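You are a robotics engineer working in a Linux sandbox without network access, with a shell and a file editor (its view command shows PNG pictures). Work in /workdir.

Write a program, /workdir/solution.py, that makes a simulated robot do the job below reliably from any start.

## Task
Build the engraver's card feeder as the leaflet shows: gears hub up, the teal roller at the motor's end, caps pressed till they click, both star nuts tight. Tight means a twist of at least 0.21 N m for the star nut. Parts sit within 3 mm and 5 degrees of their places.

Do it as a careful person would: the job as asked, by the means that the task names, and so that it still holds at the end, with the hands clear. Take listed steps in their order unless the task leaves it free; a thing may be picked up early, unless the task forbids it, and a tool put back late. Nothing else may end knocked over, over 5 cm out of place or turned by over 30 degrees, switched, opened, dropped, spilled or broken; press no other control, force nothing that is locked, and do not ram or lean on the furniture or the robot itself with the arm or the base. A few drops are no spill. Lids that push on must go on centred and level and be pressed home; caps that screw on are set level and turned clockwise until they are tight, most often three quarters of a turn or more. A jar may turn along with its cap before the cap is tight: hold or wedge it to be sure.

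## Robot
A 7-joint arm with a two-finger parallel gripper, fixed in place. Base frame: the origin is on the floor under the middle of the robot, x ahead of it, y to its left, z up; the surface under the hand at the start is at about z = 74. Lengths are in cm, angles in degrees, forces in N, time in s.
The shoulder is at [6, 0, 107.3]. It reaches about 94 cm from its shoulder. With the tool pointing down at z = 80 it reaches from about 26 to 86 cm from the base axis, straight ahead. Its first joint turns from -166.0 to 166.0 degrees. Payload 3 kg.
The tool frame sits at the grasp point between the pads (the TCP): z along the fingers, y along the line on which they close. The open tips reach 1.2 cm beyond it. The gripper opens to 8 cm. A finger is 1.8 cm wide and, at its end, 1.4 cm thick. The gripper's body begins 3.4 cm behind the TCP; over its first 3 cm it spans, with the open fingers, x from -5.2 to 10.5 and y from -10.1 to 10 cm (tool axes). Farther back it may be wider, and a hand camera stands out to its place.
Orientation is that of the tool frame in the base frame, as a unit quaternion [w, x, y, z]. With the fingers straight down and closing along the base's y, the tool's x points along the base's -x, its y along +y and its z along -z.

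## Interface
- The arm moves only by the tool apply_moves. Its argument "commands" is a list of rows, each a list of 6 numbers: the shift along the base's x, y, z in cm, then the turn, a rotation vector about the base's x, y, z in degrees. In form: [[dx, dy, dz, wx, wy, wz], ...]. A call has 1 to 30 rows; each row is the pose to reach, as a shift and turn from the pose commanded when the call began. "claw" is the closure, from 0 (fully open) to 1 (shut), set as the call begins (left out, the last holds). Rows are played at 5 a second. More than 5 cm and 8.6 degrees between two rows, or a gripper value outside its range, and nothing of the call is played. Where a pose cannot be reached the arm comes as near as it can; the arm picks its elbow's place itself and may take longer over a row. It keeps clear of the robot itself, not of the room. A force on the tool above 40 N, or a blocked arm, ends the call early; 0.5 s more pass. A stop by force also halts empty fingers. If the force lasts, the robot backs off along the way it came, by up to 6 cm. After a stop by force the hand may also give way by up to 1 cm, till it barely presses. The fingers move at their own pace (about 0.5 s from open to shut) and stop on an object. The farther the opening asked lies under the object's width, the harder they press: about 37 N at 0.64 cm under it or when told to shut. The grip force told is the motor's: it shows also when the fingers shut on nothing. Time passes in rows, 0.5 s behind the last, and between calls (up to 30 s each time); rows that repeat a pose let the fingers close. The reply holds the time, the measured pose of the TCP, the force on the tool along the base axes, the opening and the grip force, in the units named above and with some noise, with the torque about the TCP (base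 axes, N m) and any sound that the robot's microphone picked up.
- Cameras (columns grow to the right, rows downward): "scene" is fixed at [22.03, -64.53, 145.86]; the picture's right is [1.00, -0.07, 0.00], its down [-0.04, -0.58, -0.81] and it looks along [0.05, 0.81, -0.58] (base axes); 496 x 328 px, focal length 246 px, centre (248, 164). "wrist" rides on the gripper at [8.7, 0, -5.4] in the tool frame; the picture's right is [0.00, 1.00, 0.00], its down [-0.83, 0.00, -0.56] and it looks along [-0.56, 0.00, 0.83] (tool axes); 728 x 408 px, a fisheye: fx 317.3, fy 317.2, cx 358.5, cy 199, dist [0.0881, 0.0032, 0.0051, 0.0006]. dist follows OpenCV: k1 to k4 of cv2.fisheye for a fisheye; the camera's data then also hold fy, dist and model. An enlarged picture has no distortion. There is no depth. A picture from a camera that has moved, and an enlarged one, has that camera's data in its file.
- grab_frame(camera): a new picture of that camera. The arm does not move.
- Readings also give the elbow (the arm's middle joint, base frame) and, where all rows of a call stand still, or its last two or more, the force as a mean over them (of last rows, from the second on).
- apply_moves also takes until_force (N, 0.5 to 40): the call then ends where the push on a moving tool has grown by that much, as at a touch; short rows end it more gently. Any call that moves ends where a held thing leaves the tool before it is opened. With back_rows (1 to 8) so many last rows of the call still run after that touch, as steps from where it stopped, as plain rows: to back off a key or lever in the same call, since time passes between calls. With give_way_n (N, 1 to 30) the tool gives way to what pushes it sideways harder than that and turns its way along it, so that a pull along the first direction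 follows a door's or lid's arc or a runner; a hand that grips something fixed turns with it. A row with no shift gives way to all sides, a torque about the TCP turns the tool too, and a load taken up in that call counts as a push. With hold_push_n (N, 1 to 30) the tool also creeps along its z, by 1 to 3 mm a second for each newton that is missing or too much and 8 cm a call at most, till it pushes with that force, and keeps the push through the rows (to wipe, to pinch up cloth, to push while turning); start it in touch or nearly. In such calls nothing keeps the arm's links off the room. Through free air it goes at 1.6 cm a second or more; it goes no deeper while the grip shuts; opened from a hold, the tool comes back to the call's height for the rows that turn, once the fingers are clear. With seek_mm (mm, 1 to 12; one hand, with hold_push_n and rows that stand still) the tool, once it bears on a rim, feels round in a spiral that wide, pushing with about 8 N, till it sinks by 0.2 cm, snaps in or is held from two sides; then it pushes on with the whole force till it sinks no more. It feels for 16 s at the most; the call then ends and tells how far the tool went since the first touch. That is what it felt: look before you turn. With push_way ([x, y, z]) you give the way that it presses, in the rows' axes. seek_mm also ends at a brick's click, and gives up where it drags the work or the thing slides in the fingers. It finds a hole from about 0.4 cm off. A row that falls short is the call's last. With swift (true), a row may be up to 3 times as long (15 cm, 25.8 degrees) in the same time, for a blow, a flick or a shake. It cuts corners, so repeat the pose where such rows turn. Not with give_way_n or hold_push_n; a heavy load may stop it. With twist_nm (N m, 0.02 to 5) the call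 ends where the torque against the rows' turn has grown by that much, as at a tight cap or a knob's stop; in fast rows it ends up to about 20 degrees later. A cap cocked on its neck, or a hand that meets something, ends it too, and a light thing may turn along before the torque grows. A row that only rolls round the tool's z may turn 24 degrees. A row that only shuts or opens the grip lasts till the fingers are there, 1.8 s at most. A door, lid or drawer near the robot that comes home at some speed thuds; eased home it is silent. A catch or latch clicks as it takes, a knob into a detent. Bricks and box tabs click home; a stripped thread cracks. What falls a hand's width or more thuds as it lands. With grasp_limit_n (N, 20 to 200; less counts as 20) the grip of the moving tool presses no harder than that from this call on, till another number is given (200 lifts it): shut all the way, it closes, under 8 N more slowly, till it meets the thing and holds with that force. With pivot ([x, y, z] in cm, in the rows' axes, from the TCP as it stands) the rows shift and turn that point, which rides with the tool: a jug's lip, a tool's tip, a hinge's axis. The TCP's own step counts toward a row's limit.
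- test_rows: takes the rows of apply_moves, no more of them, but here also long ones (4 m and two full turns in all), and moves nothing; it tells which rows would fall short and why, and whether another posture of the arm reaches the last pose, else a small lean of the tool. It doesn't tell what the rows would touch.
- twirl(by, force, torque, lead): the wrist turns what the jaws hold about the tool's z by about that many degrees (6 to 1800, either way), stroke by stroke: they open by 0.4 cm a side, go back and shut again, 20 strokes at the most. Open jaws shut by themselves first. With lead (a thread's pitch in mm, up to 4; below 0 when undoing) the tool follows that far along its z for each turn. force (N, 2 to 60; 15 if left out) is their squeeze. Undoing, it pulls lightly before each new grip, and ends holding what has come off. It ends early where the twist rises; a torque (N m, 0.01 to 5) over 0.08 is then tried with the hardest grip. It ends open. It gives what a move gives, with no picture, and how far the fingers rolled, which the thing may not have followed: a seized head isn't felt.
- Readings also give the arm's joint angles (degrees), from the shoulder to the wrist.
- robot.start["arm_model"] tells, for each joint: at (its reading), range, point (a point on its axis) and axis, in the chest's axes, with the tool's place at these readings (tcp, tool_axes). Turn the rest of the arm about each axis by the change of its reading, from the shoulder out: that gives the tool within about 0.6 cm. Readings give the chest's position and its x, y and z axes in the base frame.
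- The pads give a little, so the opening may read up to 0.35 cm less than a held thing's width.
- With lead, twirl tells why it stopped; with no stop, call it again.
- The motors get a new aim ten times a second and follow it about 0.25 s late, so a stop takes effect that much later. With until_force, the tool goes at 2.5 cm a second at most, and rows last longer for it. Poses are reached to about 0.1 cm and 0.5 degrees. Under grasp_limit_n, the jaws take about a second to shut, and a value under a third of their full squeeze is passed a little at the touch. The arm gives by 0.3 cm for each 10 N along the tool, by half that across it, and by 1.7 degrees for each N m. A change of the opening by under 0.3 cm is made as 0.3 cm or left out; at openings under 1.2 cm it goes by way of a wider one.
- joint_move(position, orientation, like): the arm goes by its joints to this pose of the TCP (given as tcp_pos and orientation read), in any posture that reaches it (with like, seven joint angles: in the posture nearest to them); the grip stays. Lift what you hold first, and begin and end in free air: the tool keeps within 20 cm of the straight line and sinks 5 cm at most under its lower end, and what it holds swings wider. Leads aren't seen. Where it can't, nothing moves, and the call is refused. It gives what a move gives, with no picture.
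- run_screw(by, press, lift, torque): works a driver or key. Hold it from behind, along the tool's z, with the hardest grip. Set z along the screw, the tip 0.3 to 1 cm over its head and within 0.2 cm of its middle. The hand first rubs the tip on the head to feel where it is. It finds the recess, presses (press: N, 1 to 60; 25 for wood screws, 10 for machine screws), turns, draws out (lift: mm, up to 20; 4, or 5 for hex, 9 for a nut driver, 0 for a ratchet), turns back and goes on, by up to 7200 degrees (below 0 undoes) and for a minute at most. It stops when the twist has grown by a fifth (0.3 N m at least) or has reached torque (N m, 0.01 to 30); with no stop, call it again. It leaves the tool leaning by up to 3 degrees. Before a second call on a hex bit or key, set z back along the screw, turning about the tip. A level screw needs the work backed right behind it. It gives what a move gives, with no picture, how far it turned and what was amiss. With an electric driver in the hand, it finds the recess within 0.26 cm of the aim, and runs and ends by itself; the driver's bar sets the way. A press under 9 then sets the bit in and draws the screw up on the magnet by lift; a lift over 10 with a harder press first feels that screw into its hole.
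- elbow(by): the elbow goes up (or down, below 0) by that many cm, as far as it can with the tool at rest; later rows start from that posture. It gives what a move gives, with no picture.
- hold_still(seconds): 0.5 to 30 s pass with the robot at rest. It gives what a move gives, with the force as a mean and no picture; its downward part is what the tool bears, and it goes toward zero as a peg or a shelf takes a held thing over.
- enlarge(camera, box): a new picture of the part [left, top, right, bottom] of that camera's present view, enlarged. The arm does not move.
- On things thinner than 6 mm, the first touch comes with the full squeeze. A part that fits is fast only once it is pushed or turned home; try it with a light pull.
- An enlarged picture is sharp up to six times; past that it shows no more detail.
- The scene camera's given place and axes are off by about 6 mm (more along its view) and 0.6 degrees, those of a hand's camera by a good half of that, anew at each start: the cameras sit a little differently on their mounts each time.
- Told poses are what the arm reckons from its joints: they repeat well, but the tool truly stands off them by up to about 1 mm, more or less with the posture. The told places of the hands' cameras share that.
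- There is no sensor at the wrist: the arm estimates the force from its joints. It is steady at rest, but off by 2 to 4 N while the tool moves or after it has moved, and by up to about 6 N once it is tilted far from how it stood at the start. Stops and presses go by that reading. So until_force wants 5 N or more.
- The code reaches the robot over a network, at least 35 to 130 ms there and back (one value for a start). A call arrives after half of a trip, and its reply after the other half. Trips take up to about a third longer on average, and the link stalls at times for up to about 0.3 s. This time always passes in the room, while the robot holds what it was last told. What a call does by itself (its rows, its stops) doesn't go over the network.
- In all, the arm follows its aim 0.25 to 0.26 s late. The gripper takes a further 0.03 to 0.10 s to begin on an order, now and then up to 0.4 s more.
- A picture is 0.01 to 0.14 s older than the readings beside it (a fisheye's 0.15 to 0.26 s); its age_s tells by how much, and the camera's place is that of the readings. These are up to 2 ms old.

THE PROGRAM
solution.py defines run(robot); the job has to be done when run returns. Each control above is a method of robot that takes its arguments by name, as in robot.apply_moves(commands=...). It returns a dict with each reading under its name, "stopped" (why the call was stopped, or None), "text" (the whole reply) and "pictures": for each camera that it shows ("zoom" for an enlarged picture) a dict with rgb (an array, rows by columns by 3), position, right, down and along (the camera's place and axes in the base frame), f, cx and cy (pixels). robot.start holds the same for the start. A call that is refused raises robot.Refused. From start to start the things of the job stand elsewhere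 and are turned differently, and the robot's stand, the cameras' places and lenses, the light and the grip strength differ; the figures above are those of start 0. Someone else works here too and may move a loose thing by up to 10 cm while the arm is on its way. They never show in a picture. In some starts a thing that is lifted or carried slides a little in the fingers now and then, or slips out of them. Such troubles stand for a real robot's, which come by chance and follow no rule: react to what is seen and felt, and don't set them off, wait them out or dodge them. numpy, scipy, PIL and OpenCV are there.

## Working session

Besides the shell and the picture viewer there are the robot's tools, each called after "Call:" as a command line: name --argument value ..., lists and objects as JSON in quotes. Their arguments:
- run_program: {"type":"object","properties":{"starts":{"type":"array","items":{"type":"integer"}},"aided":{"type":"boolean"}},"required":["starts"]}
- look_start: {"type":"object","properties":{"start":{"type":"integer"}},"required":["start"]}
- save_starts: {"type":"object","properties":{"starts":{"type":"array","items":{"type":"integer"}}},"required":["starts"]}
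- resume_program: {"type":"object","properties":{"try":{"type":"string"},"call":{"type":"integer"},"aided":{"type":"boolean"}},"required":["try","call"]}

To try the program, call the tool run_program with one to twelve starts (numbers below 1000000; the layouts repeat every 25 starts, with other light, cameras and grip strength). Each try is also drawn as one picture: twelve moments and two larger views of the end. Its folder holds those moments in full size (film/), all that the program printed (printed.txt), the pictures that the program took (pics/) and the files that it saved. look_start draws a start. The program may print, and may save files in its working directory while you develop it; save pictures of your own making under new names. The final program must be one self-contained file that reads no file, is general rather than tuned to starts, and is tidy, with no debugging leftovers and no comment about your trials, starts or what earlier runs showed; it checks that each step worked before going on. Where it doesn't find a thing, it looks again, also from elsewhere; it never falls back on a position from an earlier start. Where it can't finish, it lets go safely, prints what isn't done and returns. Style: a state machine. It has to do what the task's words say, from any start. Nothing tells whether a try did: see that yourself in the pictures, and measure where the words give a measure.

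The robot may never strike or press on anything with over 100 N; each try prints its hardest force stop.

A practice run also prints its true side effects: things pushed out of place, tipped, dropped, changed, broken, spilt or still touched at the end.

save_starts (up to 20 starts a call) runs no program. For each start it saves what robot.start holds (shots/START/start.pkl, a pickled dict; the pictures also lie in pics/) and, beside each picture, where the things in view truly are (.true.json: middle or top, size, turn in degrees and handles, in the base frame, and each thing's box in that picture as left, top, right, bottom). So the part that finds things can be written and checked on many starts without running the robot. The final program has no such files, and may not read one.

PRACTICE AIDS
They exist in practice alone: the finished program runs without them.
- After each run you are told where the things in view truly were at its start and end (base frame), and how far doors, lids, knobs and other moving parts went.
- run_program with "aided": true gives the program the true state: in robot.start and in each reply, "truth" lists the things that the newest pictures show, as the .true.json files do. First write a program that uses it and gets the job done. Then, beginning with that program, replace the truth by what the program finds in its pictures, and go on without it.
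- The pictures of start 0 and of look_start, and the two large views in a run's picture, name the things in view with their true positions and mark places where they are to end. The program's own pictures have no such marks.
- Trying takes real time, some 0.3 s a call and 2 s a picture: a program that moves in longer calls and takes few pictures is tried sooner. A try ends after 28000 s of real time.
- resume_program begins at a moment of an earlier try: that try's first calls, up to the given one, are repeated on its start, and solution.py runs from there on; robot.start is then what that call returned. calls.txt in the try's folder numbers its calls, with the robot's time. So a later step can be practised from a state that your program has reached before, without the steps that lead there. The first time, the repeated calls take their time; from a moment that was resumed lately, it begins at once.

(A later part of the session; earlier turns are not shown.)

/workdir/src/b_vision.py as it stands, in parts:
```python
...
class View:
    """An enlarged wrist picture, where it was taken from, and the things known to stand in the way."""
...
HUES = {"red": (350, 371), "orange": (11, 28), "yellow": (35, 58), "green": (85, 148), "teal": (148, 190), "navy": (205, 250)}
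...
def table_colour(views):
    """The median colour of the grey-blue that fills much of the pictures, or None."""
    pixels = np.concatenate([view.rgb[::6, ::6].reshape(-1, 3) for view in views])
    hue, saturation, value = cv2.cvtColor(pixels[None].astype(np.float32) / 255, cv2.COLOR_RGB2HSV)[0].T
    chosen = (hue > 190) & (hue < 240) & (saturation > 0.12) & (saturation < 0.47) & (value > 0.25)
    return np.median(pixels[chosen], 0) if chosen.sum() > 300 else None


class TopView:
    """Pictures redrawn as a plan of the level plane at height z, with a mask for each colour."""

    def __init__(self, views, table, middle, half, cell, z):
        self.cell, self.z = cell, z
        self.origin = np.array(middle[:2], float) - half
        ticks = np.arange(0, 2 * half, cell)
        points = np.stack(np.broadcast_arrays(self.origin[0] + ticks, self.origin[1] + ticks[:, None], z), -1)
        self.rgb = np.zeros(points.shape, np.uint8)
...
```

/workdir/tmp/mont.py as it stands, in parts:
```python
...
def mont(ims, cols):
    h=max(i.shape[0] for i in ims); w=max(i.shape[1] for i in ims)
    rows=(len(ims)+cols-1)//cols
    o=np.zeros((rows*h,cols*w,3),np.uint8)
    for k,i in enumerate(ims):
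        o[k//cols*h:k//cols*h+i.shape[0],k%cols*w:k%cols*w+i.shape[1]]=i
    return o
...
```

```bash
cd /workdir && cat tmp/lib.py tmp/t_survey.py tmp/mont.py; cat solution.py | tail -60
```

```text
import numpy as np, cv2, pickle
from scipy.spatial.transform import Rotation as Rot
def quat2R(q): return Rot.from_quat([q[1],q[2],q[3],q[0]]).as_matrix()
def R2quat(R):
    q=Rot.from_matrix(R).as_quat(); return [q[3],q[0],q[1],q[2]]
def Rz(a): return Rot.from_euler('z',a,degrees=True).as_matrix()
def Ry(a): return Rot.from_euler('y',a,degrees=True).as_matrix()
DOWN=np.diag([-1.,1,-1])
def hand(yaw,pitch=0): return Rz(yaw)@Ry(pitch)@DOWN
def axes(p): return np.array([p['right'],p['down'],p['along']],float)
def project(p,X):
    c=(np.asarray(X,float)-p['position'])@axes(p).T
    if p.get('model')=='fisheye':
        r=np.hypot(c[...,0],c[...,1]); t=np.arctan2(r,c[...,2]); k=p['dist']
        td=t*(1+k[0]*t**2+k[1]*t**4+k[2]*t**6+k[3]*t**8); s=td/np.maximum(r,1e-9)
        return np.stack([p['cx']+p['f']*s*c[...,0],p['cy']+p['fy']*s*c[...,1]],-1)
    return np.stack([p['cx']+p['f']*c[...,0]/c[...,2],p['cy']+p['f']*c[...,1]/c[...,2]],-1)
def ray(p,uv):
    uv=np.asarray(uv,float)
    x=(uv[...,0]-p['cx'])/p['f']; y=(uv[...,1]-p['cy'])/p.get('fy',p['f'])
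    if p.get('model')=='fisheye':
        td=np.hypot(x,y); t=td.copy(); k=p['dist']
        for _ in range(20): t=td/(1+k[0]*t**2+k[1]*t**4+k[2]*t**6+k[3]*t**8)
        s=np.sin(t)/np.maximum(td,1e-9); c=np.stack([x*s,y*s,np.cos(t)],-1)
    else:
        c=np.stack([x,y,np.ones_like(x)],-1); c/=np.linalg.norm(c,axis=-1,keepdims=True)
    return c@axes(p)
def onz(p,uv,z):
    d=ray(p,uv); return p['position']+d*((z-p['position'][2])/d[...,2])[...,None]
class Arm:
    def __init__(s,robot):
        s.r=robot; s.last=robot.start; s.p=np.array(robot.start['tcp_pos']); s.R=quat2R(robot.start['orientation'])
    def go(s,p,R=None,step=4.5,**kw):
        R=s.R if R is None else R; p=np.array(p,float)
        d=p-s.p; w=Rot.from_matrix(R@s.R.T).as_rotvec(degrees=True)
        n=int(max(1,np.ceil(np.linalg.norm(d)/step),np.ceil(np.linalg.norm(w)/8)))
        rows=[list(np.r_[d,w]*(i+1)/n) for i in range(n)]
        s.last=s.r.apply_moves(commands=rows,**kw); s.p=p; s.R=R
        m=np.array(s.last['tcp_pos']); Rm=quat2R(s.last['orientation'])
        if np.linalg.norm(m-p)>0.3 or s.last['stopped']: print('short',m,p,s.last['stopped']); s.p=m; s.R=Rm
        return s.last
import sys,pickle,time; sys.path.insert(0,'tmp')
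exec(open('src/a_geom.py').read()+open('src/b_vision.py').read())
from mont import mont
NOM=np.eye(4); NOM[:3,:3]=np.array([[0,1,0],[-.8268,0,-.5625],[-.5625,0,.8268]]).T; NOM[:3,3]=[8.76,.02,-5.24]
FING=Shape('f','',0,0,[Box((-1.1,3.9,-4),(1.1,6.7,1.2)),Box((-1.1,-6.7,-4),(1.1,-3.9,1.2))],[])
ims=[]
for s in (2,8,9,12,14,22):
    out=pickle.load(open(f'runs/010_start{s}/views.pkl','rb'))
    views=[View(z,screens=[Thing(FING,camera_pose(z)@inverse(NOM))]) for az,z,t in out]
    truth={}
    for az,z,t in out:
        for x in t: truth[(x['name'],tuple(x['centre']))]=x
    t0=time.time(); table=table_colour(views)
    plan=TopView(views,table,(30,20),85,0.5,75.2)
    ch=spot_chassis(plan); lf=spot_leaflet(plan); dk=spot_plate(plan,DECK,True); br=spot_plate(plan,BAR,True)
    f=lambda t:None if t is None else (place_of(t.pose).round(1).tolist(),round(yaw_of(t.pose)),round(float(t.score),2))
    print(s,table,'ch',f(ch),'leaf',None if lf is None else f(Thing(None,lf)),'deck',f(dk),'bar',f(br),round(time.time()-t0,1))
    def free(p):
        q=mapped(inverse(ch.pose),p); 
        if abs(q[0])<11.5 and abs(q[1])<6.7: return False
        if lf is not None:
            q=mapped(inverse(lf),p)
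            if q[0]>0 and abs(q[1])<21+.4*q[0]: return False
        return True
    fs=[]
    for v in views: fs+=find_small_parts(v,table,mapped(v.pose,(0,0,48)),42,free)
    fs.sort(key=lambda t:-t.score); keep=[]
    for t in fs:
        if all(apart(t.pose,k.pose)>1.5 for k in keep): keep.append(t)
    o=[]
    for t in keep:
        d,n=min((np.hypot(*(np.array(k[1][:2])-t.pose[:2,3])),k[0]) for k in truth)
        if t.score>.3: o.append(f"{t.shape.name[:7]}:{t.score:.2f}"+(f"({n[:6]} {d:.1f})" if d<1 else '(?)'))
    print('  ',len(fs),round(time.time()-t0,1),' '.join(o))
    im=plan.rgb[:,:,::-1].copy(); m=np.zeros_like(im)
    for k,c in dict(table=(150,100,50),pale=(255,255,255),dark=(60,60,60),red=(0,0,255),orange=(0,128,255),yellow=(0,255,255),green=(0,200,0),teal=(200,200,0),navy=(255,0,0)).items(): m[plan.masks[k]]=c
    ims.append(cv2.resize(m,None,fx=1.6,fy=1.6,interpolation=cv2.INTER_NEAREST))
cv2.imwrite('tmp/a.png',mont(ims,3))
import pickle, numpy as np, cv2, json, sys
def mont(ims, cols):
    h=max(i.shape[0] for i in ims); w=max(i.shape[1] for i in ims)
    rows=(len(ims)+cols-1)//cols
    o=np.zeros((rows*h,cols*w,3),np.uint8)
    for k,i in enumerate(ims):
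        o[k//cols*h:k//cols*h+i.shape[0],k%cols*w:k%cols*w+i.shape[1]]=i
    return o
if __name__=='__main__':
  for cam,cols in (('wrist',3),('scene',4)):
    ims=[]
    for s in range(12):
        d=pickle.load(open(f'shots/{s}/start.pkl','rb'))
        im=d['pictures'][cam]['rgb'][:,:,::-1].copy()
        cv2.putText(im,str(s),(5,25),0,1,(0,255,255),2)
        ims.append(im)
    cv2.imwrite(f'tmp/m_{cam}.png',mont(ims,cols))
import numpy as np, cv2, pickle
from scipy.spatial.transform import Rotation as Rot
def quat2R(q): return Rot.from_quat([q[1],q[2],q[3],q[0]]).as_matrix()
def R2quat(R):
    q=Rot.from_matrix(R).as_quat(); return [q[3],q[0],q[1],q[2]]
def Rz(a): return Rot.from_euler('z',a,degrees=True).as_matrix()
def Ry(a): return Rot.from_euler('y',a,degrees=True).as_matrix()
DOWN=np.diag([-1.,1,-1])
def hand(yaw,pitch=0): return Rz(yaw)@Ry(pitch)@DOWN
def axes(p): return np.array([p['right'],p['down'],p['along']],float)
def project(p,X):
    c=(np.asarray(X,float)-p['position'])@axes(p).T
    if p.get('model')=='fisheye':
        r=np.hypot(c[...,0],c[...,1]); t=np.arctan2(r,c[...,2]); k=p['dist']
        td=t*(1+k[0]*t**2+k[1]*t**4+k[2]*t**6+k[3]*t**8); s=td/np.maximum(r,1e-9)
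        return np.stack([p['cx']+p['f']*s*c[...,0],p['cy']+p['fy']*s*c[...,1]],-1)
    return np.stack([p['cx']+p['f']*c[...,0]/c[...,2],p['cy']+p['f']*c[...,1]/c[...,2]],-1)
def ray(p,uv):
    uv=np.asarray(uv,float)
    x=(uv[...,0]-p['cx'])/p['f']; y=(uv[...,1]-p['cy'])/p.get('fy',p['f'])
    if p.get('model')=='fisheye':
        td=np.hypot(x,y); t=td.copy(); k=p['dist']
        for _ in range(20): t=td/(1+k[0]*t**2+k[1]*t**4+k[2]*t**6+k[3]*t**8)
        s=np.sin(t)/np.maximum(td,1e-9); c=np.stack([x*s,y*s,np.cos(t)],-1)
    else:
        c=np.stack([x,y,np.ones_like(x)],-1); c/=np.linalg.norm(c,axis=-1,keepdims=True)
    return c@axes(p)
def onz(p,uv,z):
    d=ray(p,uv); return p['position']+d*((z-p['position'][2])/d[...,2])[...,None]
class Arm:
    def __init__(s,robot):
        s.r=robot; s.last=robot.start; s.p=np.array(robot.start['tcp_pos']); s.R=quat2R(robot.start['orientation'])
    def go(s,p,R=None,step=4.5,**kw):
        R=s.R if R is None else R; p=np.array(p,float)
        d=p-s.p; w=Rot.from_matrix(R@s.R.T).as_rotvec(degrees=True)
        n=int(max(1,np.ceil(np.linalg.norm(d)/step),np.ceil(np.linalg.norm(w)/8)))
        rows=[list(np.r_[d,w]*(i+1)/n) for i in range(n)]
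        s.last=s.r.apply_moves(commands=rows,**kw); s.p=p; s.R=R
        m=np.array(s.last['tcp_pos']); Rm=quat2R(s.last['orientation'])
        if np.linalg.norm(m-p)>0.3 or s.last['stopped']: print('short',m,p,s.last['stopped']); s.p=m; s.R=Rm
        return s.last
CAM=np.array([8.76,0.02,-5.24])
def run(robot):
    a=Arm(robot); out=[]
    az0=np.degrees(np.arctan2(a.p[1],a.p[0]-6))
    order=[-45,0,45,90] if az0<22 else [90,45,0,-45]
    for az in order:
        R=hand(az,17); p=Rz(az)@[46,0,119]+[6,0,0]-R@CAM
        a.go(p,R); robot.hold_still(seconds=0.5)
        z=robot.enlarge(camera='wrist',box=[160,175,558,195])
        out.append((az,z['pictures']['zoom'],z.get('truth')))
    pickle.dump(out,open('views.pkl','wb'))
```

View /workdir/start0/pics/000_scene.png

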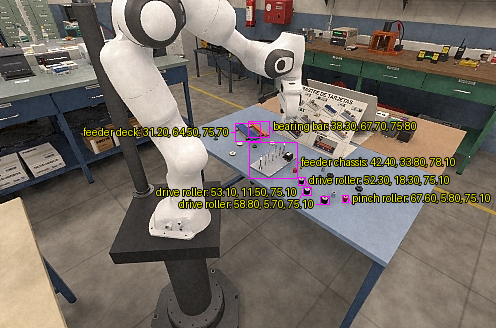

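```bash
cd /workdir && cat > tmp/v1.py <<'E'
import sys,pickle; sys.path.insert(0,'tmp')
from mont import mont
import cv2,numpy as np
ims=[]
for s in (2,8,9):
    out=pickle.load(open(f'runs/010_start{s}/views.pkl','rb'))
    for az,z,t in out:
        im=cv2.resize(z['rgb'][:,:,::-1],None,fx=.6,fy=.6,interpolation=cv2.INTER_AREA); ims.append(im)
cv2.imwrite('tmp/a.png',mont(ims,4))
E
python3 tmp/v1.py; cat shots/0/pics/*wrist*.true.json | head -c 1500; ls shots/0 shots/0/pics
```

```text
{"time_s": 0.0, "things": [{"name": "feeder chassis", "centre": [42.4, 33.8, 78.1], "size": [22.0, 12.5, 8.1], "yaw": -138.0, "tilt": 0, "foot_top_z": [74.0, 82.1], "box": [353, -35, 546, 178]}, {"name": "feeder deck", "centre": [31.2, 64.5, 75.7], "size": [20.4, 5.5, 0.6], "yaw": -65.0, "tilt": 0, "foot_top_z": [75.4, 76.0], "box": [598, -61, 759, 101]}, {"name": "bearing bar", "centre": [38.3, 67.7, 75.8], "size": [20.4, 2.2, 0.8], "yaw": -65.0, "tilt": 0, "foot_top_z": [75.4, 76.2], "box": [616, 23, 745, 132]}, {"name": "drive gear", "centre": [44.6, 52.1, 74.6], "size": [3.1, 3.1, 1.3], "yaw": -22.0, "tilt": 0, "foot_top_z": [74.0, 75.3], "box": [570, 96, 597, 125]}, {"name": "drive roller", "centre": [52.3, 18.3, 75.1], "size": [2.9, 2.9, 2.2], "yaw": -48.0, "tilt": 0, "foot_top_z": [74.0, 76.2], "box": [313, 147, 339, 174]}, {"name": "cleaning roller", "centre": [60.2, 31.0, 75.1], "size": [2.0, 2.0, 2.2], "yaw": 82.0, "tilt": 0, "foot_top_z": [74.0, 76.2], "box": [412, 200, 429, 220]}, {"name": "drive gear", "centre": [22.3, 43.0, 74.6], "size": [3.1, 3.1, 1.3], "yaw": -126.0, "tilt": 0, "foot_top_z": [74.0, 75.3], "box": [533, -111, 579, -66]}, {"name": "drive roller", "centre": [53.1, 11.5, 75.1], "size": [2.9, 2.9, 2.2], "yaw": -105.0, "tilt": 0, "foot_top_z": [74.0, 76.2], "box":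 [262, 153, 287, 180]}, {"name": "pinch roller", "centre": [67.6, 5.8, 75.1], "size": [2.0, 2.0, 2.2], "yaw": -162.0, "tilt": 0, "foot_top_z": [74.0, 76.2], "box": [245, 239, 261, 258]}, {"shots/0:
pics
start.pkl

shots/0/pics:
000_scene.json
000_scene.png
000_scene.true.json
000_wrist.json
000_wrist.png
000_wrist.true.json
```

View /workdir/tmp/a.png

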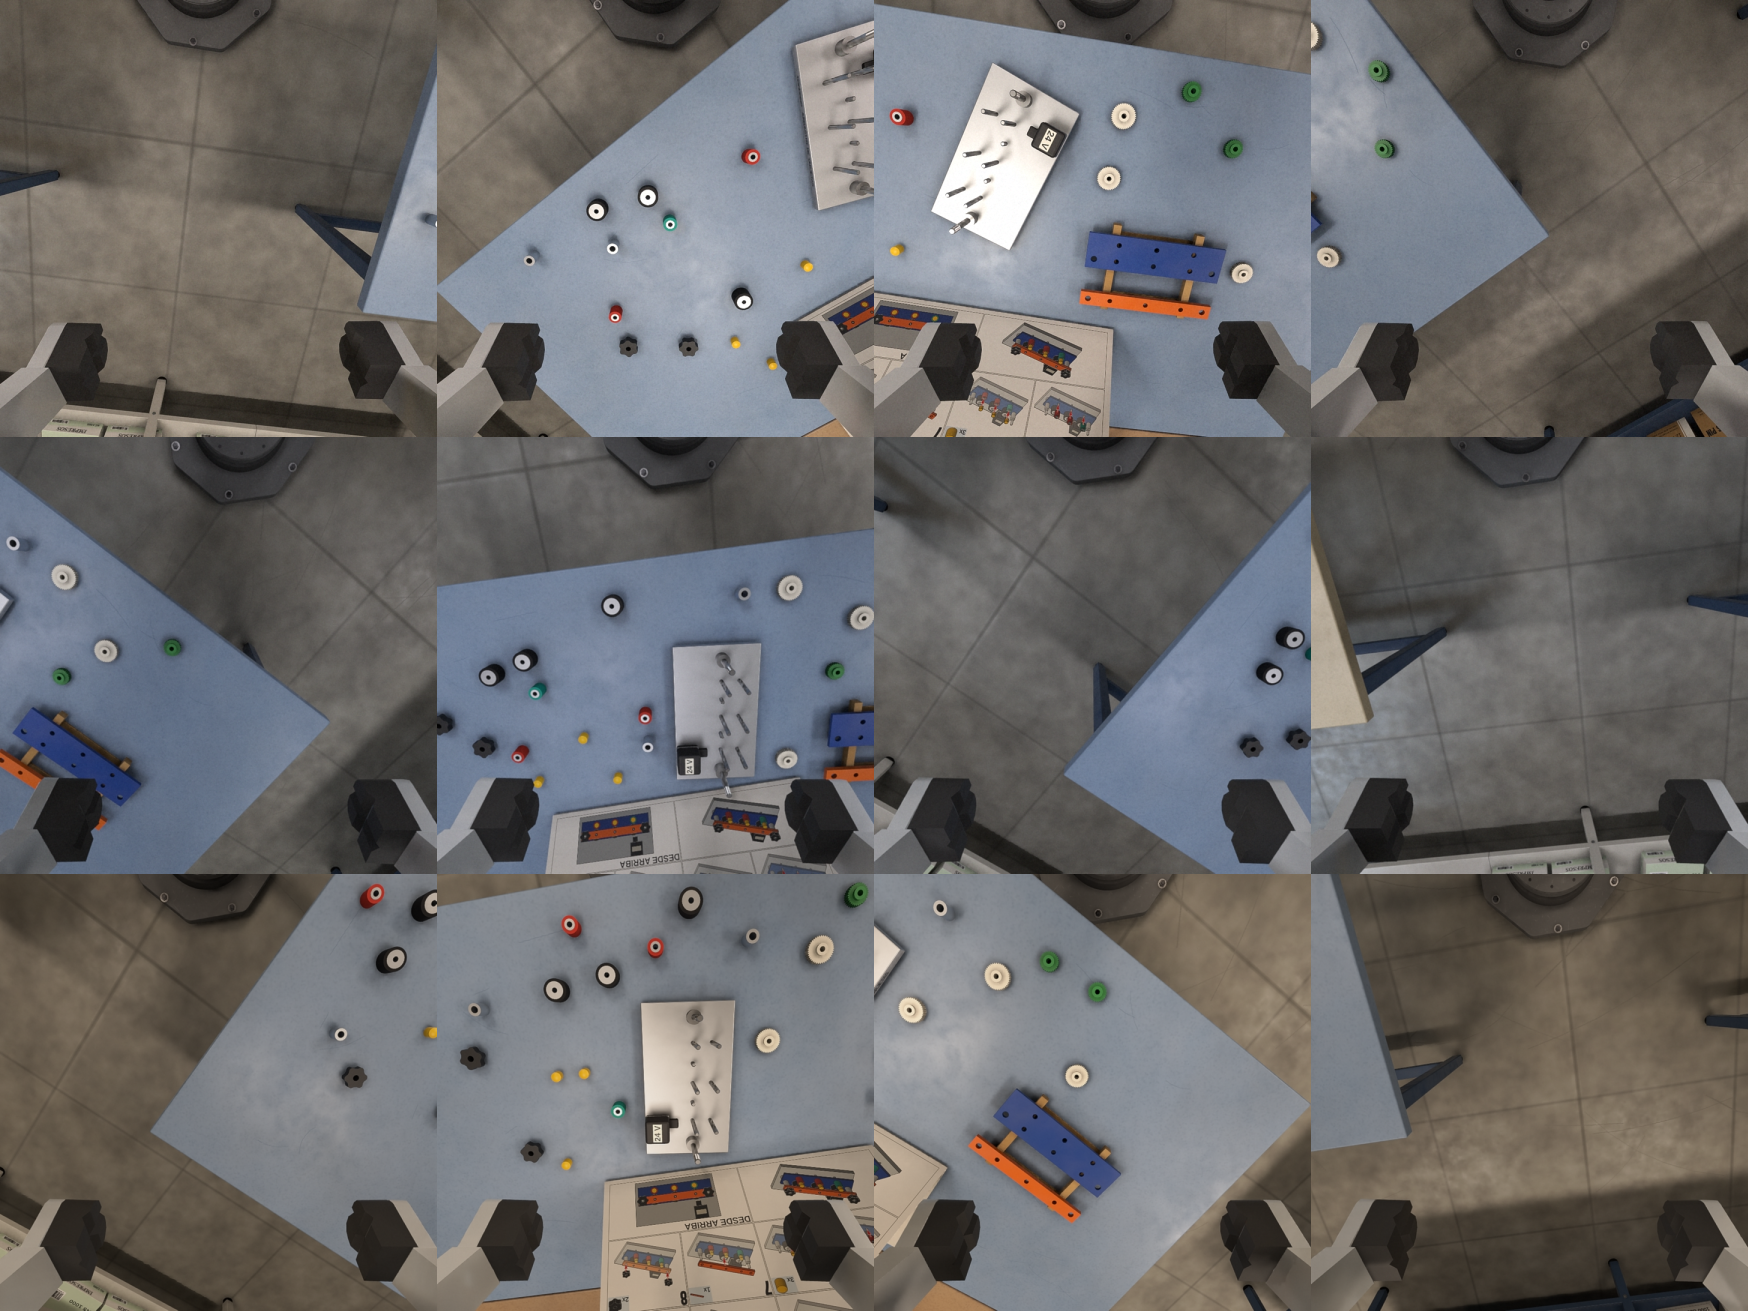

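```bash
cd /workdir && cat > tmp/t1.py <<'E'
import sys,pickle,time; sys.path.insert(0,'tmp')
exec(open('src/a_geom.py').read()+open('src/b_vision.py').read())
for s in (2,8,9,12,14,22):
    out=pickle.load(open(f'runs/010_start{s}/views.pkl','rb'))
    views=[View(z) for az,z,t in out]
    print(s,views[1].rgb.dtype,table_colour(views))
    v=views[1]
    print('  ',v.rgb[300:310,100:110].reshape(-1,3).mean(0), cv2.cvtColor(v.rgb[300:301,100:101].astype(np.float32)/255,cv2.COLOR_RGB2HSV))
E
python3 tmp/t1.py; python3 tmp/t_survey.py 2>&1 | tail -20
```

```text
2 uint8 [133. 143. 157.]
   [124.92 115.37 104.3 ] [[[32.99995     0.16666661  0.47058824]]]
8 uint8 [108. 122. 145.]
   [112.7  128.37 153.01] [[[214.50002      0.25974023   0.6039216 ]]]
9 uint8 None
   [128.51 133.26 139.98] [[[2.1000006e+02 8.8888913e-02 5.2941179e-01]]]
12 uint8 [114. 125. 134.]
   [203.66 198.85 186.09] [[[43.33326     0.08780486  0.8039216 ]]]
14 uint8 [126. 137. 146.]
   [125.58 136.78 146.64] [[[2.0727277e+02 1.5384616e-01 5.6078434e-01]]]
22 uint8 [161. 172. 191.]
   [172.91 181.98 200.86] [[[2.2071431e+02 1.3999997e-01 7.8431374e-01]]]
2 [133. 143. 157.] ch ([49.5, 26.0, 74.0], 16, 0.83) leaf ([65.5, 44.0, 74.0], 31, 1.0) deck ([44.5, 51.0, 74.6], 125, 0.8) bar ([50.5, 56.0, 74.4], 127, 0.89) 3.2
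   188 12.2 red rol:1.00(pinch  0.1) cap:1.00(?) cap:1.00(?) drive g:1.00(drive  0.1) drive g:1.00(drive  0.1) red rol:0.99(pinch  0.2) teal ro:0.99(cleani 0.1) drive r:0.99(drive  0.2) star nu:0.98(?) drive r:0.98(drive  0.1) drive r:0.98(drive  0.1) star nu:0.96(?) drive g:0.95(drive  0.3) idler g:0.95(idler  0.3) spacer :0.93(spacer 0.2) idler g:0.93(idler  0.1) spacer :0.93(spacer 0.2) spacer :0.61(?) spacer :0.59(?) spacer :0.58(?) spacer :0.57(?) spacer :0.57(?) spacer :0.55(?) spacer :0.54(?) spacer :0.54(?) spacer :0.53(?) spacer :0.50(?) spacer :0.49(?) spacer :0.49(?) spacer :0.48(?) star nu:0.48(?) spacer :0.48(?) spacer :0.47(?) spacer :0.46(?) spacer :0.45(?) spacer :0.43(?) spacer :0.42(?) spacer :0.41(?) spacer :0.41(?) spacer :0.40(?) spacer :0.39(?) spacer :0.39(?) spacer :0.39(?) spacer :0.36(?) spacer :0.35(?) spacer :0.35(?) drive g:0.35(?) spacer :0.35(?) spacer :0.35(?) drive r:0.34(?) spacer :0.34(?) spacer :0.34(?) spacer :0.34(?) spacer :0.33(?) spacer :0.33(?) spacer :0.31(?)
8 [108. 122. 145.] ch ([46.5, 54.0, 74.0], -132, 0.9) leaf ([53.5, 17.5, 74.0], -133, 1.0) deck ([28.0, 74.5, 74.6], 139, 0.62) bar None 3.4
   158 10.7 teal ro:1.00(cleani 0.3) cap:1.00(?) cap:1.00(?) cap:1.00(?) red rol:0.99(pinch  0.4) drive r:0.99(drive  0.2) drive r:0.99(drive  0.6) red rol:0.97(pinch  0.2) drive g:0.97(drive  0.6) drive g:0.95(drive  0.7) drive g:0.95(drive  0.5) spacer :0.94(spacer 0.3) idler g:0.93(idler  0.4) star nu:0.92(?) star nu:0.90(?) spacer :0.88(spacer 0.3) idler g:0.80(idler  0.6) drive g:0.69(?) spacer :0.59(?) spacer :0.57(?) spacer :0.53(?) spacer :0.51(?) spacer :0.50(?) spacer :0.50(?) spacer :0.50(?) spacer :0.48(?) drive g:0.48(?) drive g:0.45(?) spacer :0.45(?) spacer :0.44(?) spacer :0.44(?) spacer :0.43(?) spacer :0.43(?) spacer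 :0.43(?) spacer :0.43(?) spacer :0.42(?) spacer :0.42(?) spacer :0.41(?) spacer :0.40(?) spacer :0.36(drive  0.1) spacer :0.36(?) drive g:0.36(?) spacer :0.34(?) star nu:0.34(?) spacer :0.33(?) spacer :0.32(?) spacer :0.32(?) spacer :0.32(?) spacer :0.31(?)
Traceback (most recent call last):
  File "/workdir/tmp/t_survey.py", line 14, in <module>
    plan=TopView(views,table,(30,20),85,0.5,75.2)
  File "<string>", line 468, in __init__
TypeError: int() argument must be a string, a bytes-like object or a real number, not 'NoneType'
```

```bash
cd /workdir && cat > tmp/t2.py <<'E'
import pickle,json,glob,numpy as np
for s in range(25):
    d=pickle.load(open(f'shots/{s}/start.pkl','rb'))
    th={}
    for f in glob.glob(f'shots/{s}/pics/*.true.json'):
        for t in json.load(open(f))['things']: th[(t['name'],tuple(t['centre']))]=t
    o=[]
    for n in ('feeder chassis','feeder deck','bearing bar'):
        t=[v for k,v in th.items() if k[0]==n]
        if not t: o.append(n[-4:]+' -'); continue
        t=t[0]; x,y=t['centre'][0]-6,t['centre'][1]; az=np.degrees(np.arctan2(y,x))
        o.append(f"{n[-4:]} r{np.hypot(x,y):.0f} az{az:.0f} rel{(t['yaw']-az+180)%360-180:.0f}")
    far=max((np.hypot(k[1][0]-6,k[1][1]),k[0]) for k in th if k[0] not in ('feeder chassis','feeder deck','bearing bar'))
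    print(s,d['chest position'],np.round(d['tcp_pos']),'|'.join(o),round(far[0]),far[1],len(th))
print(d.keys()); print({k:v for k,v in d['pictures']['wrist'].items() if k!='rgb'})
out=pickle.load(open('runs/010_start2/views.pkl','rb')); print({k:v for k,v in out[0][1].items() if k!='rgb'})
E
python3 tmp/t2.py
```

```text
0 [-0.02, 0.0, 107.3] [ 43.  23. 105.] ssis r50 az43 rel179|deck r69 az69 rel-134| bar r75 az64 rel-129 65 drive gear 16
1 [-0.01, -0.0, 107.29] [ 44.   2. 107.] ssis r58 az44 rel161|deck r69 az67 rel-108| bar r77 az65 rel-106 72 spacer sleeve 16
2 [0.01, -0.0, 107.31] [48. -7. 98.] ssis r51 az31 rel-15|deck r64 az53 rel-106| bar r72 az52 rel-105 73 pinch roller 16
3 [0.0, -0.02, 107.3] [ 42.  24. 101.] ssis r58 az43 rel125|deck r71 az67 rel-108| bar r78 az66 rel-107 67 cleaning roller 16
4 [0.02, 0.01, 107.3] [ 41.  26. 102.] ssis r58 az48 rel-17|deck r73 az65 rel-120| bar r80 az62 rel-117 84 drive gear 16
5 [0.0, 0.0, 107.29] [ 41.   5. 100.] ssis r53 az40 rel176|deck r70 az68 rel-110| bar r77 az66 rel-108 80 shaft cap 16
6 [0.0, -0.01, 107.31] [ 39.   6. 103.] ssis r46 az48 rel131|deck r67 az73 rel-114| bar r74 az70 rel-111 73 drive gear 16
7 [0.02, -0.01, 107.3] [ 54.   2. 107.] ssis r55 az29 rel21|deck r62 az55 rel-114| bar r69 az53 rel-112 60 drive gear 16
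8 [-0.01, 0.01, 107.29] [23. 43. 99.] ssis r67 az53 rel175|deck r77 az73 rel-114| bar r84 az71 rel-112 77 drive gear 16
9 [-0.0, 0.01, 107.3] [ 45. -18.  98.] ssis r56 az4 rel178|deck r66 az40 rel-127| bar r72 az37 rel-124 60 cleaning roller 16
10 [-0.01, 0.02, 107.29] [47. 13. 99.] ssis r56 az48 rel44|deck r70 az70 rel-112| bar r77 az67 rel-109 84 pinch roller 16
11 [-0.0, 0.01, 107.29] [ 46. -16. 104.] ssis r48 az39 rel-172|deck r66 az59 rel-123| bar r73 az56 rel-120 65 drive gear 16
12 [-0.01, 0.0, 107.3] [ 48.  13. 104.] ssis r60 az-14 rel75|deck r66 az9 rel-116| bar r73 az6 rel-113 71 pinch roller 16
13 [-0.02, -0.01, 107.31] [ 44.  22. 101.] ssis r51 az38 rel175|deck r62 az61 rel-104| bar r69 az60 rel-103 71 spacer sleeve 16
14 [-0.0, -0.0, 107.3] [  2.  38. 105.] ssis r49 az62 rel-49|deck r71 az91 rel-129| bar r78 az87 rel-125 71 spacer sleeve 16
15 [0.01, 0.01, 107.31] [ 48. -10.  99.] ssis r59 az41 rel169|deck r71 az65 rel-116| bar r78 az62 rel-113 67 idler gear 16
16 [0.01, 0.0, 107.32] [ 38.  41. 104.] ssis r58 az45 rel-151|deck r75 az64 rel-122| bar r82 az61 rel-119 75 spacer sleeve 16
17 [-0.02, -0.01, 107.3] [ 41.  26. 100.] ssis r51 az29 rel99|deck r64 az57 rel-113| bar r71 az55 rel-111 78 spacer sleeve 16
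18 [-0.0, -0.01, 107.31] [ 40.  28. 100.] ssis r55 az63 rel-179|deck r69 az87 rel-119| bar r76 az84 rel-116 69 spacer sleeve 16
19 [-0.02, -0.0, 107.3] [ 19.  38. 104.] ssis r53 az68 rel114|deck r76 az86 rel-121| bar r83 az83 rel-118 75 spacer sleeve 16
20 [0.01, -0.01, 107.31] [ 16.  40. 103.] ssis r64 az56 rel14|deck r75 az75 rel-114| bar r82 az73 rel-112 81 spacer sleeve 16
21 [0.0, -0.01, 107.3] [ 24.  42. 103.] ssis r46 az47 rel121|deck r67 az77 rel-106| bar r75 az75 rel-104 79 spacer sleeve 16
22 [0.0, -0.0, 107.29] [ 12.  49. 109.] ssis r61 az61 rel-137|deck r82 az76 rel-131| bar r88 az72 rel-127 74 drive gear 16
23 [0.0, -0.0, 107.31] [ 40.  10. 109.] ssis r66 az47 rel-94|deck r70 az69 rel-117| bar r77 az66 rel-114 77 spacer sleeve 16
24 [0.0, 0.0, 107.29] [ 46.   7. 104.] ssis r64 az43 rel140|deck r73 az67 rel-118| bar r80 az64 rel-115 81 spacer sleeve 16
dict_keys(['stopped', 'text', 't', 'tcp_pos', 'orientation', 'contact_force', 'wrist_torque', 'width', 'grip_force', 'joint angles', 'elbow', 'chest position', 'chest axes', 'pictures', 'arm_model'])
{'position': array([ 37.21,   7.13, 108.91]), 'right': array([4.e-04, 1.e+00, 6.e-04]), 'down': array([ 8.270e-01, -7.000e-04,  5.622e-01]), 'along': array([ 5.622e-01,  2.000e-04, -8.270e-01]), 'f': 317.3, 'cx': 358.5, 'cy': 199.0, 'fy': 317.2, 'dist': array([0.0881, 0.0032, 0.0051, 0.0006]), 'model': 'fisheye', 'age_s': 0.178}
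{'position': array([ 38.48, -32.43, 118.99]), 'right': array([ 0.7067,  0.7075, -0.    ]), 'down': array([ 0.6751, -0.6745,  0.2986]), 'along': array([ 0.2112, -0.2111, -0.9543]), 'f': 523.2, 'cx': 362.7, 'cy': 389.1, 'age_s': 0.246}
```

```bash
cd /workdir && python3 - <<'E'
import re
s=open('src/b_vision.py').read()
a=s.index('HUES = ')
b=s.index('class TopView')
s=s[:a]+'''HUES = {"red": (345, 369), "orange": (9, 27), "yellow": (33, 60), "green": (85, 152), "teal": (152, 195), "navy": (205, 250)}
TABLE_RGB = np.array([118.0, 134.0, 158.0])


def table_colour(views):
    """The table's colour in this light: it is the bluest of the large plain surfaces."""
    pixels = np.concatenate([view.smooth[::6, ::6].reshape(-1, 3) for view in views]) + 2
    blueness = np.log(pixels[:, 2] / pixels[:, 0])
    plain = (blueness < 0.65) & (pixels[:, 1] > 40)
    low, high = np.percentile(blueness[plain], (78, 92))
    return np.median(pixels[plain & (blueness >= low) & (blueness <= high)], 0)


def colour_masks(rgb, table):
    """Which pixels have each of the kit's colours, once the light is evened out by the table's colour."""
    rgb = (cv2.GaussianBlur(rgb.astype(np.float32), (0, 0), 0.7) + 2) * (TABLE_RGB / table).astype(np.float32)
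    hue, saturation, value = cv2.split(cv2.cvtColor(rgb / 255, cv2.COLOR_RGB2HSV))
    masks = {name: ((hue - low) % 360 < high - low) & (saturation > (0.3 if name == "green" else 0.47)) & (value > 0.12)
             for name, (low, high) in HUES.items()}
    plain = ~np.any(list(masks.values()), 0)
    brightness = rgb[..., 1] / TABLE_RGB[1]
    blueness = np.log(rgb[..., 2] / rgb[..., 0]) - np.log(TABLE_RGB[2] / TABLE_RGB[0])
    masks["dark"] = plain & (brightness < 0.62) & ((blueness < -0.15) | (brightness < 0.3))
    masks["table"] = plain & ~masks["dark"] & (blueness > -0.19) & (brightness < 1.55)
    masks["pale"] = plain & ~masks["dark"] & ~masks["table"]
    return masks


'''+s[b:]
open('src/b_vision.py','w').write(s)
t=open('tmp/t_survey.py').read()
t=t.replace("if t.score>.3","if t.score>.55")
open('tmp/t_survey.py','w').write(t)
E
python3 tmp/t_survey.py 2>&1 | cut -c1-900
```

```text
2 [137.1702  147.1193  161.30432] ch ([49.5, 26.0, 74.0], 15, 0.87) leaf ([65.5, 43.5, 74.0], 31, 1.0) deck ([44.0, 51.5, 74.6], 128, 0.93) bar ([50.5, 56.0, 74.4], 127, 0.95) 3.2
   186 11.9 red rol:1.00(pinch  0.1) cap:1.00(?) cap:1.00(?) drive g:1.00(drive  0.1) drive g:1.00(drive  0.1) red rol:0.99(pinch  0.2) teal ro:0.99(cleani 0.1) drive r:0.99(drive  0.2) star nu:0.98(?) drive r:0.98(drive  0.1) drive r:0.98(drive  0.1) star nu:0.96(?) drive g:0.95(drive  0.3) idler g:0.95(idler  0.3) spacer :0.93(spacer 0.2) idler g:0.93(idler  0.1) spacer :0.93(spacer 0.2) spacer :0.61(?) spacer :0.59(?) spacer :0.58(?) spacer :0.57(?) spacer :0.57(?) spacer :0.57(?) spacer :0.55(?)
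8 [111.19862 125.24414 147.78888] ch ([46.5, 54.0, 74.0], -131, 0.95) leaf ([53.5, 17.5, 74.0], -133, 1.0) deck ([28.0, 74.5, 74.6], 139, 0.62) bar None 3.1
   155 10.7 teal ro:1.00(cleani 0.3) cap:1.00(?) cap:1.00(?) cap:1.00(?) red rol:0.99(pinch  0.4) drive r:0.99(drive  0.2) drive r:0.99(drive  0.6) red rol:0.97(pinch  0.2) drive g:0.97(drive  0.6) drive g:0.95(drive  0.7) drive g:0.95(drive  0.5) spacer :0.94(spacer 0.3) idler g:0.93(idler  0.4) star nu:0.92(?) spacer :0.88(spacer 0.3) star nu:0.88(?) idler g:0.80(idler  0.6) spacer :0.60(?) spacer :0.59(?) spacer :0.57(?)
9 [128.0202  132.85796 139.469  ] ch ([62.0, 5.0, 74.0], -179, 0.91) leaf ([74.5, 12.0, 74.0], 9, 1.0) deck ([56.0, 43.0, 74.6], 94, 0.94) bar ([64.0, 43.5, 74.4], 92, 0.89) 3.2
   201 11.5 red rol:1.00(pinch  0.4) cap:1.00(?) teal ro:1.00(cleani 0.5) cap:1.00(?) drive g:1.00(drive  0.4) idler g:1.00(idler  0.5) idler g:1.00(idler  0.5) red rol:0.99(pinch  0.5) drive r:0.99(drive  0.4) drive r:0.98(drive  0.5) drive g:0.98(drive  0.6) drive r:0.98(drive  0.5) star nu:0.97(?) drive g:0.95(drive  0.5) cap:0.91(?) spacer :0.91(spacer 0.4) star nu:0.90(?) spacer :0.89(spacer 0.5) spacer :0.62(?) spacer :0.58(?) spacer :0.58(?)
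12 [116.3206  126.87564 135.53082] ch ([64.5, -14.0, 74.0], 62, 0.9) leaf ([79.5, -9.5, 74.0], -17, 1.0) deck ([72.0, 10.5, 74.6], 71, 0.9) bar ([79.5, 8.5, 74.4], 72, 0.92) 3.1
   167 10.6 red rol:1.00(pinch  0.5) teal ro:1.00(cleani 0.6) cap:1.00(?) cap:1.00(?) cap:1.00(?) drive g:1.00(drive  0.5) idler g:1.00(idler  0.6) red rol:0.99(pinch  0.6) drive r:0.99(drive  0.5) star nu:0.98(?) star nu:0.98(?) drive g:0.98(drive  0.5) drive r:0.98(drive  0.5) idler g:0.98(idler  0.7) drive r:0.96(drive  0.5) spacer :0.95(spacer 0.7) drive g:0.94(drive  0.7) spacer :0.89(spacer 0.6) spacer :0.60(?) spacer :0.60(?) spacer :0.56(?)
14 [129.89276 139.75871 148.43784] ch ([28.5, 42.5, 74.0], 15, 0.91) leaf ([37.5, 63.5, 74.0], 57, 1.0) deck ([5.5, 71.0, 74.6], 141, 0.88) bar ([10.0, 77.5, 74.4], 142, 0.89) 3.2
   136 9.3 idler g:1.00(idler  0.6) idler g:1.00(idler  0.5) red rol:1.00(pinch  0.6) teal ro:1.00(cleani 0.6) cap:1.00(?) cap:1.00(?) red rol:0.99(pinch  0.7) spacer :0.99(spacer 0.7) drive r:0.99(drive  0.8) drive r:0.98(drive  0.7) cap:0.96(?) drive g:0.96(drive  0.6) drive g:0.95(drive  0.5) drive r:0.94(drive  0.7) drive g:0.94(drive  0.6) spacer :0.93(spacer 0.6) star nu:0.93(?) star nu:0.88(?) spacer :0.66(?)
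22 [162.8083  174.26056 193.18385] ch ([35.5, 53.5, 74.0], -77, 0.93) leaf ([74.5, 4.0, 74.0], -54, 1.0) deck None bar None 3.1
   164 11.5 drive r:1.00(drive  0.5) red rol:1.00(pinch  0.5) cap:1.00(?) cap:1.00(?) cap:1.00(?) red rol:0.99(pinch  0.5) drive r:0.99(drive  0.5) teal ro:0.99(cleani 0.5) drive r:0.98(drive  0.4) drive g:0.97(drive  0.3) star nu:0.96(?) drive g:0.96(drive  0.4) idler g:0.96(idler  0.5) drive g:0.96(drive  0.4) idler g:0.94(idler  0.3) spacer :0.94(spacer 0.5) star nu:0.92(?) spacer :0.90(spacer 0.4) drive g:0.66(?) spacer :0.61(?) spacer :0.59(?) spacer :0.59(?) spacer :0.59(?) spacer :0.57(?) drive g:0.57(?)
```

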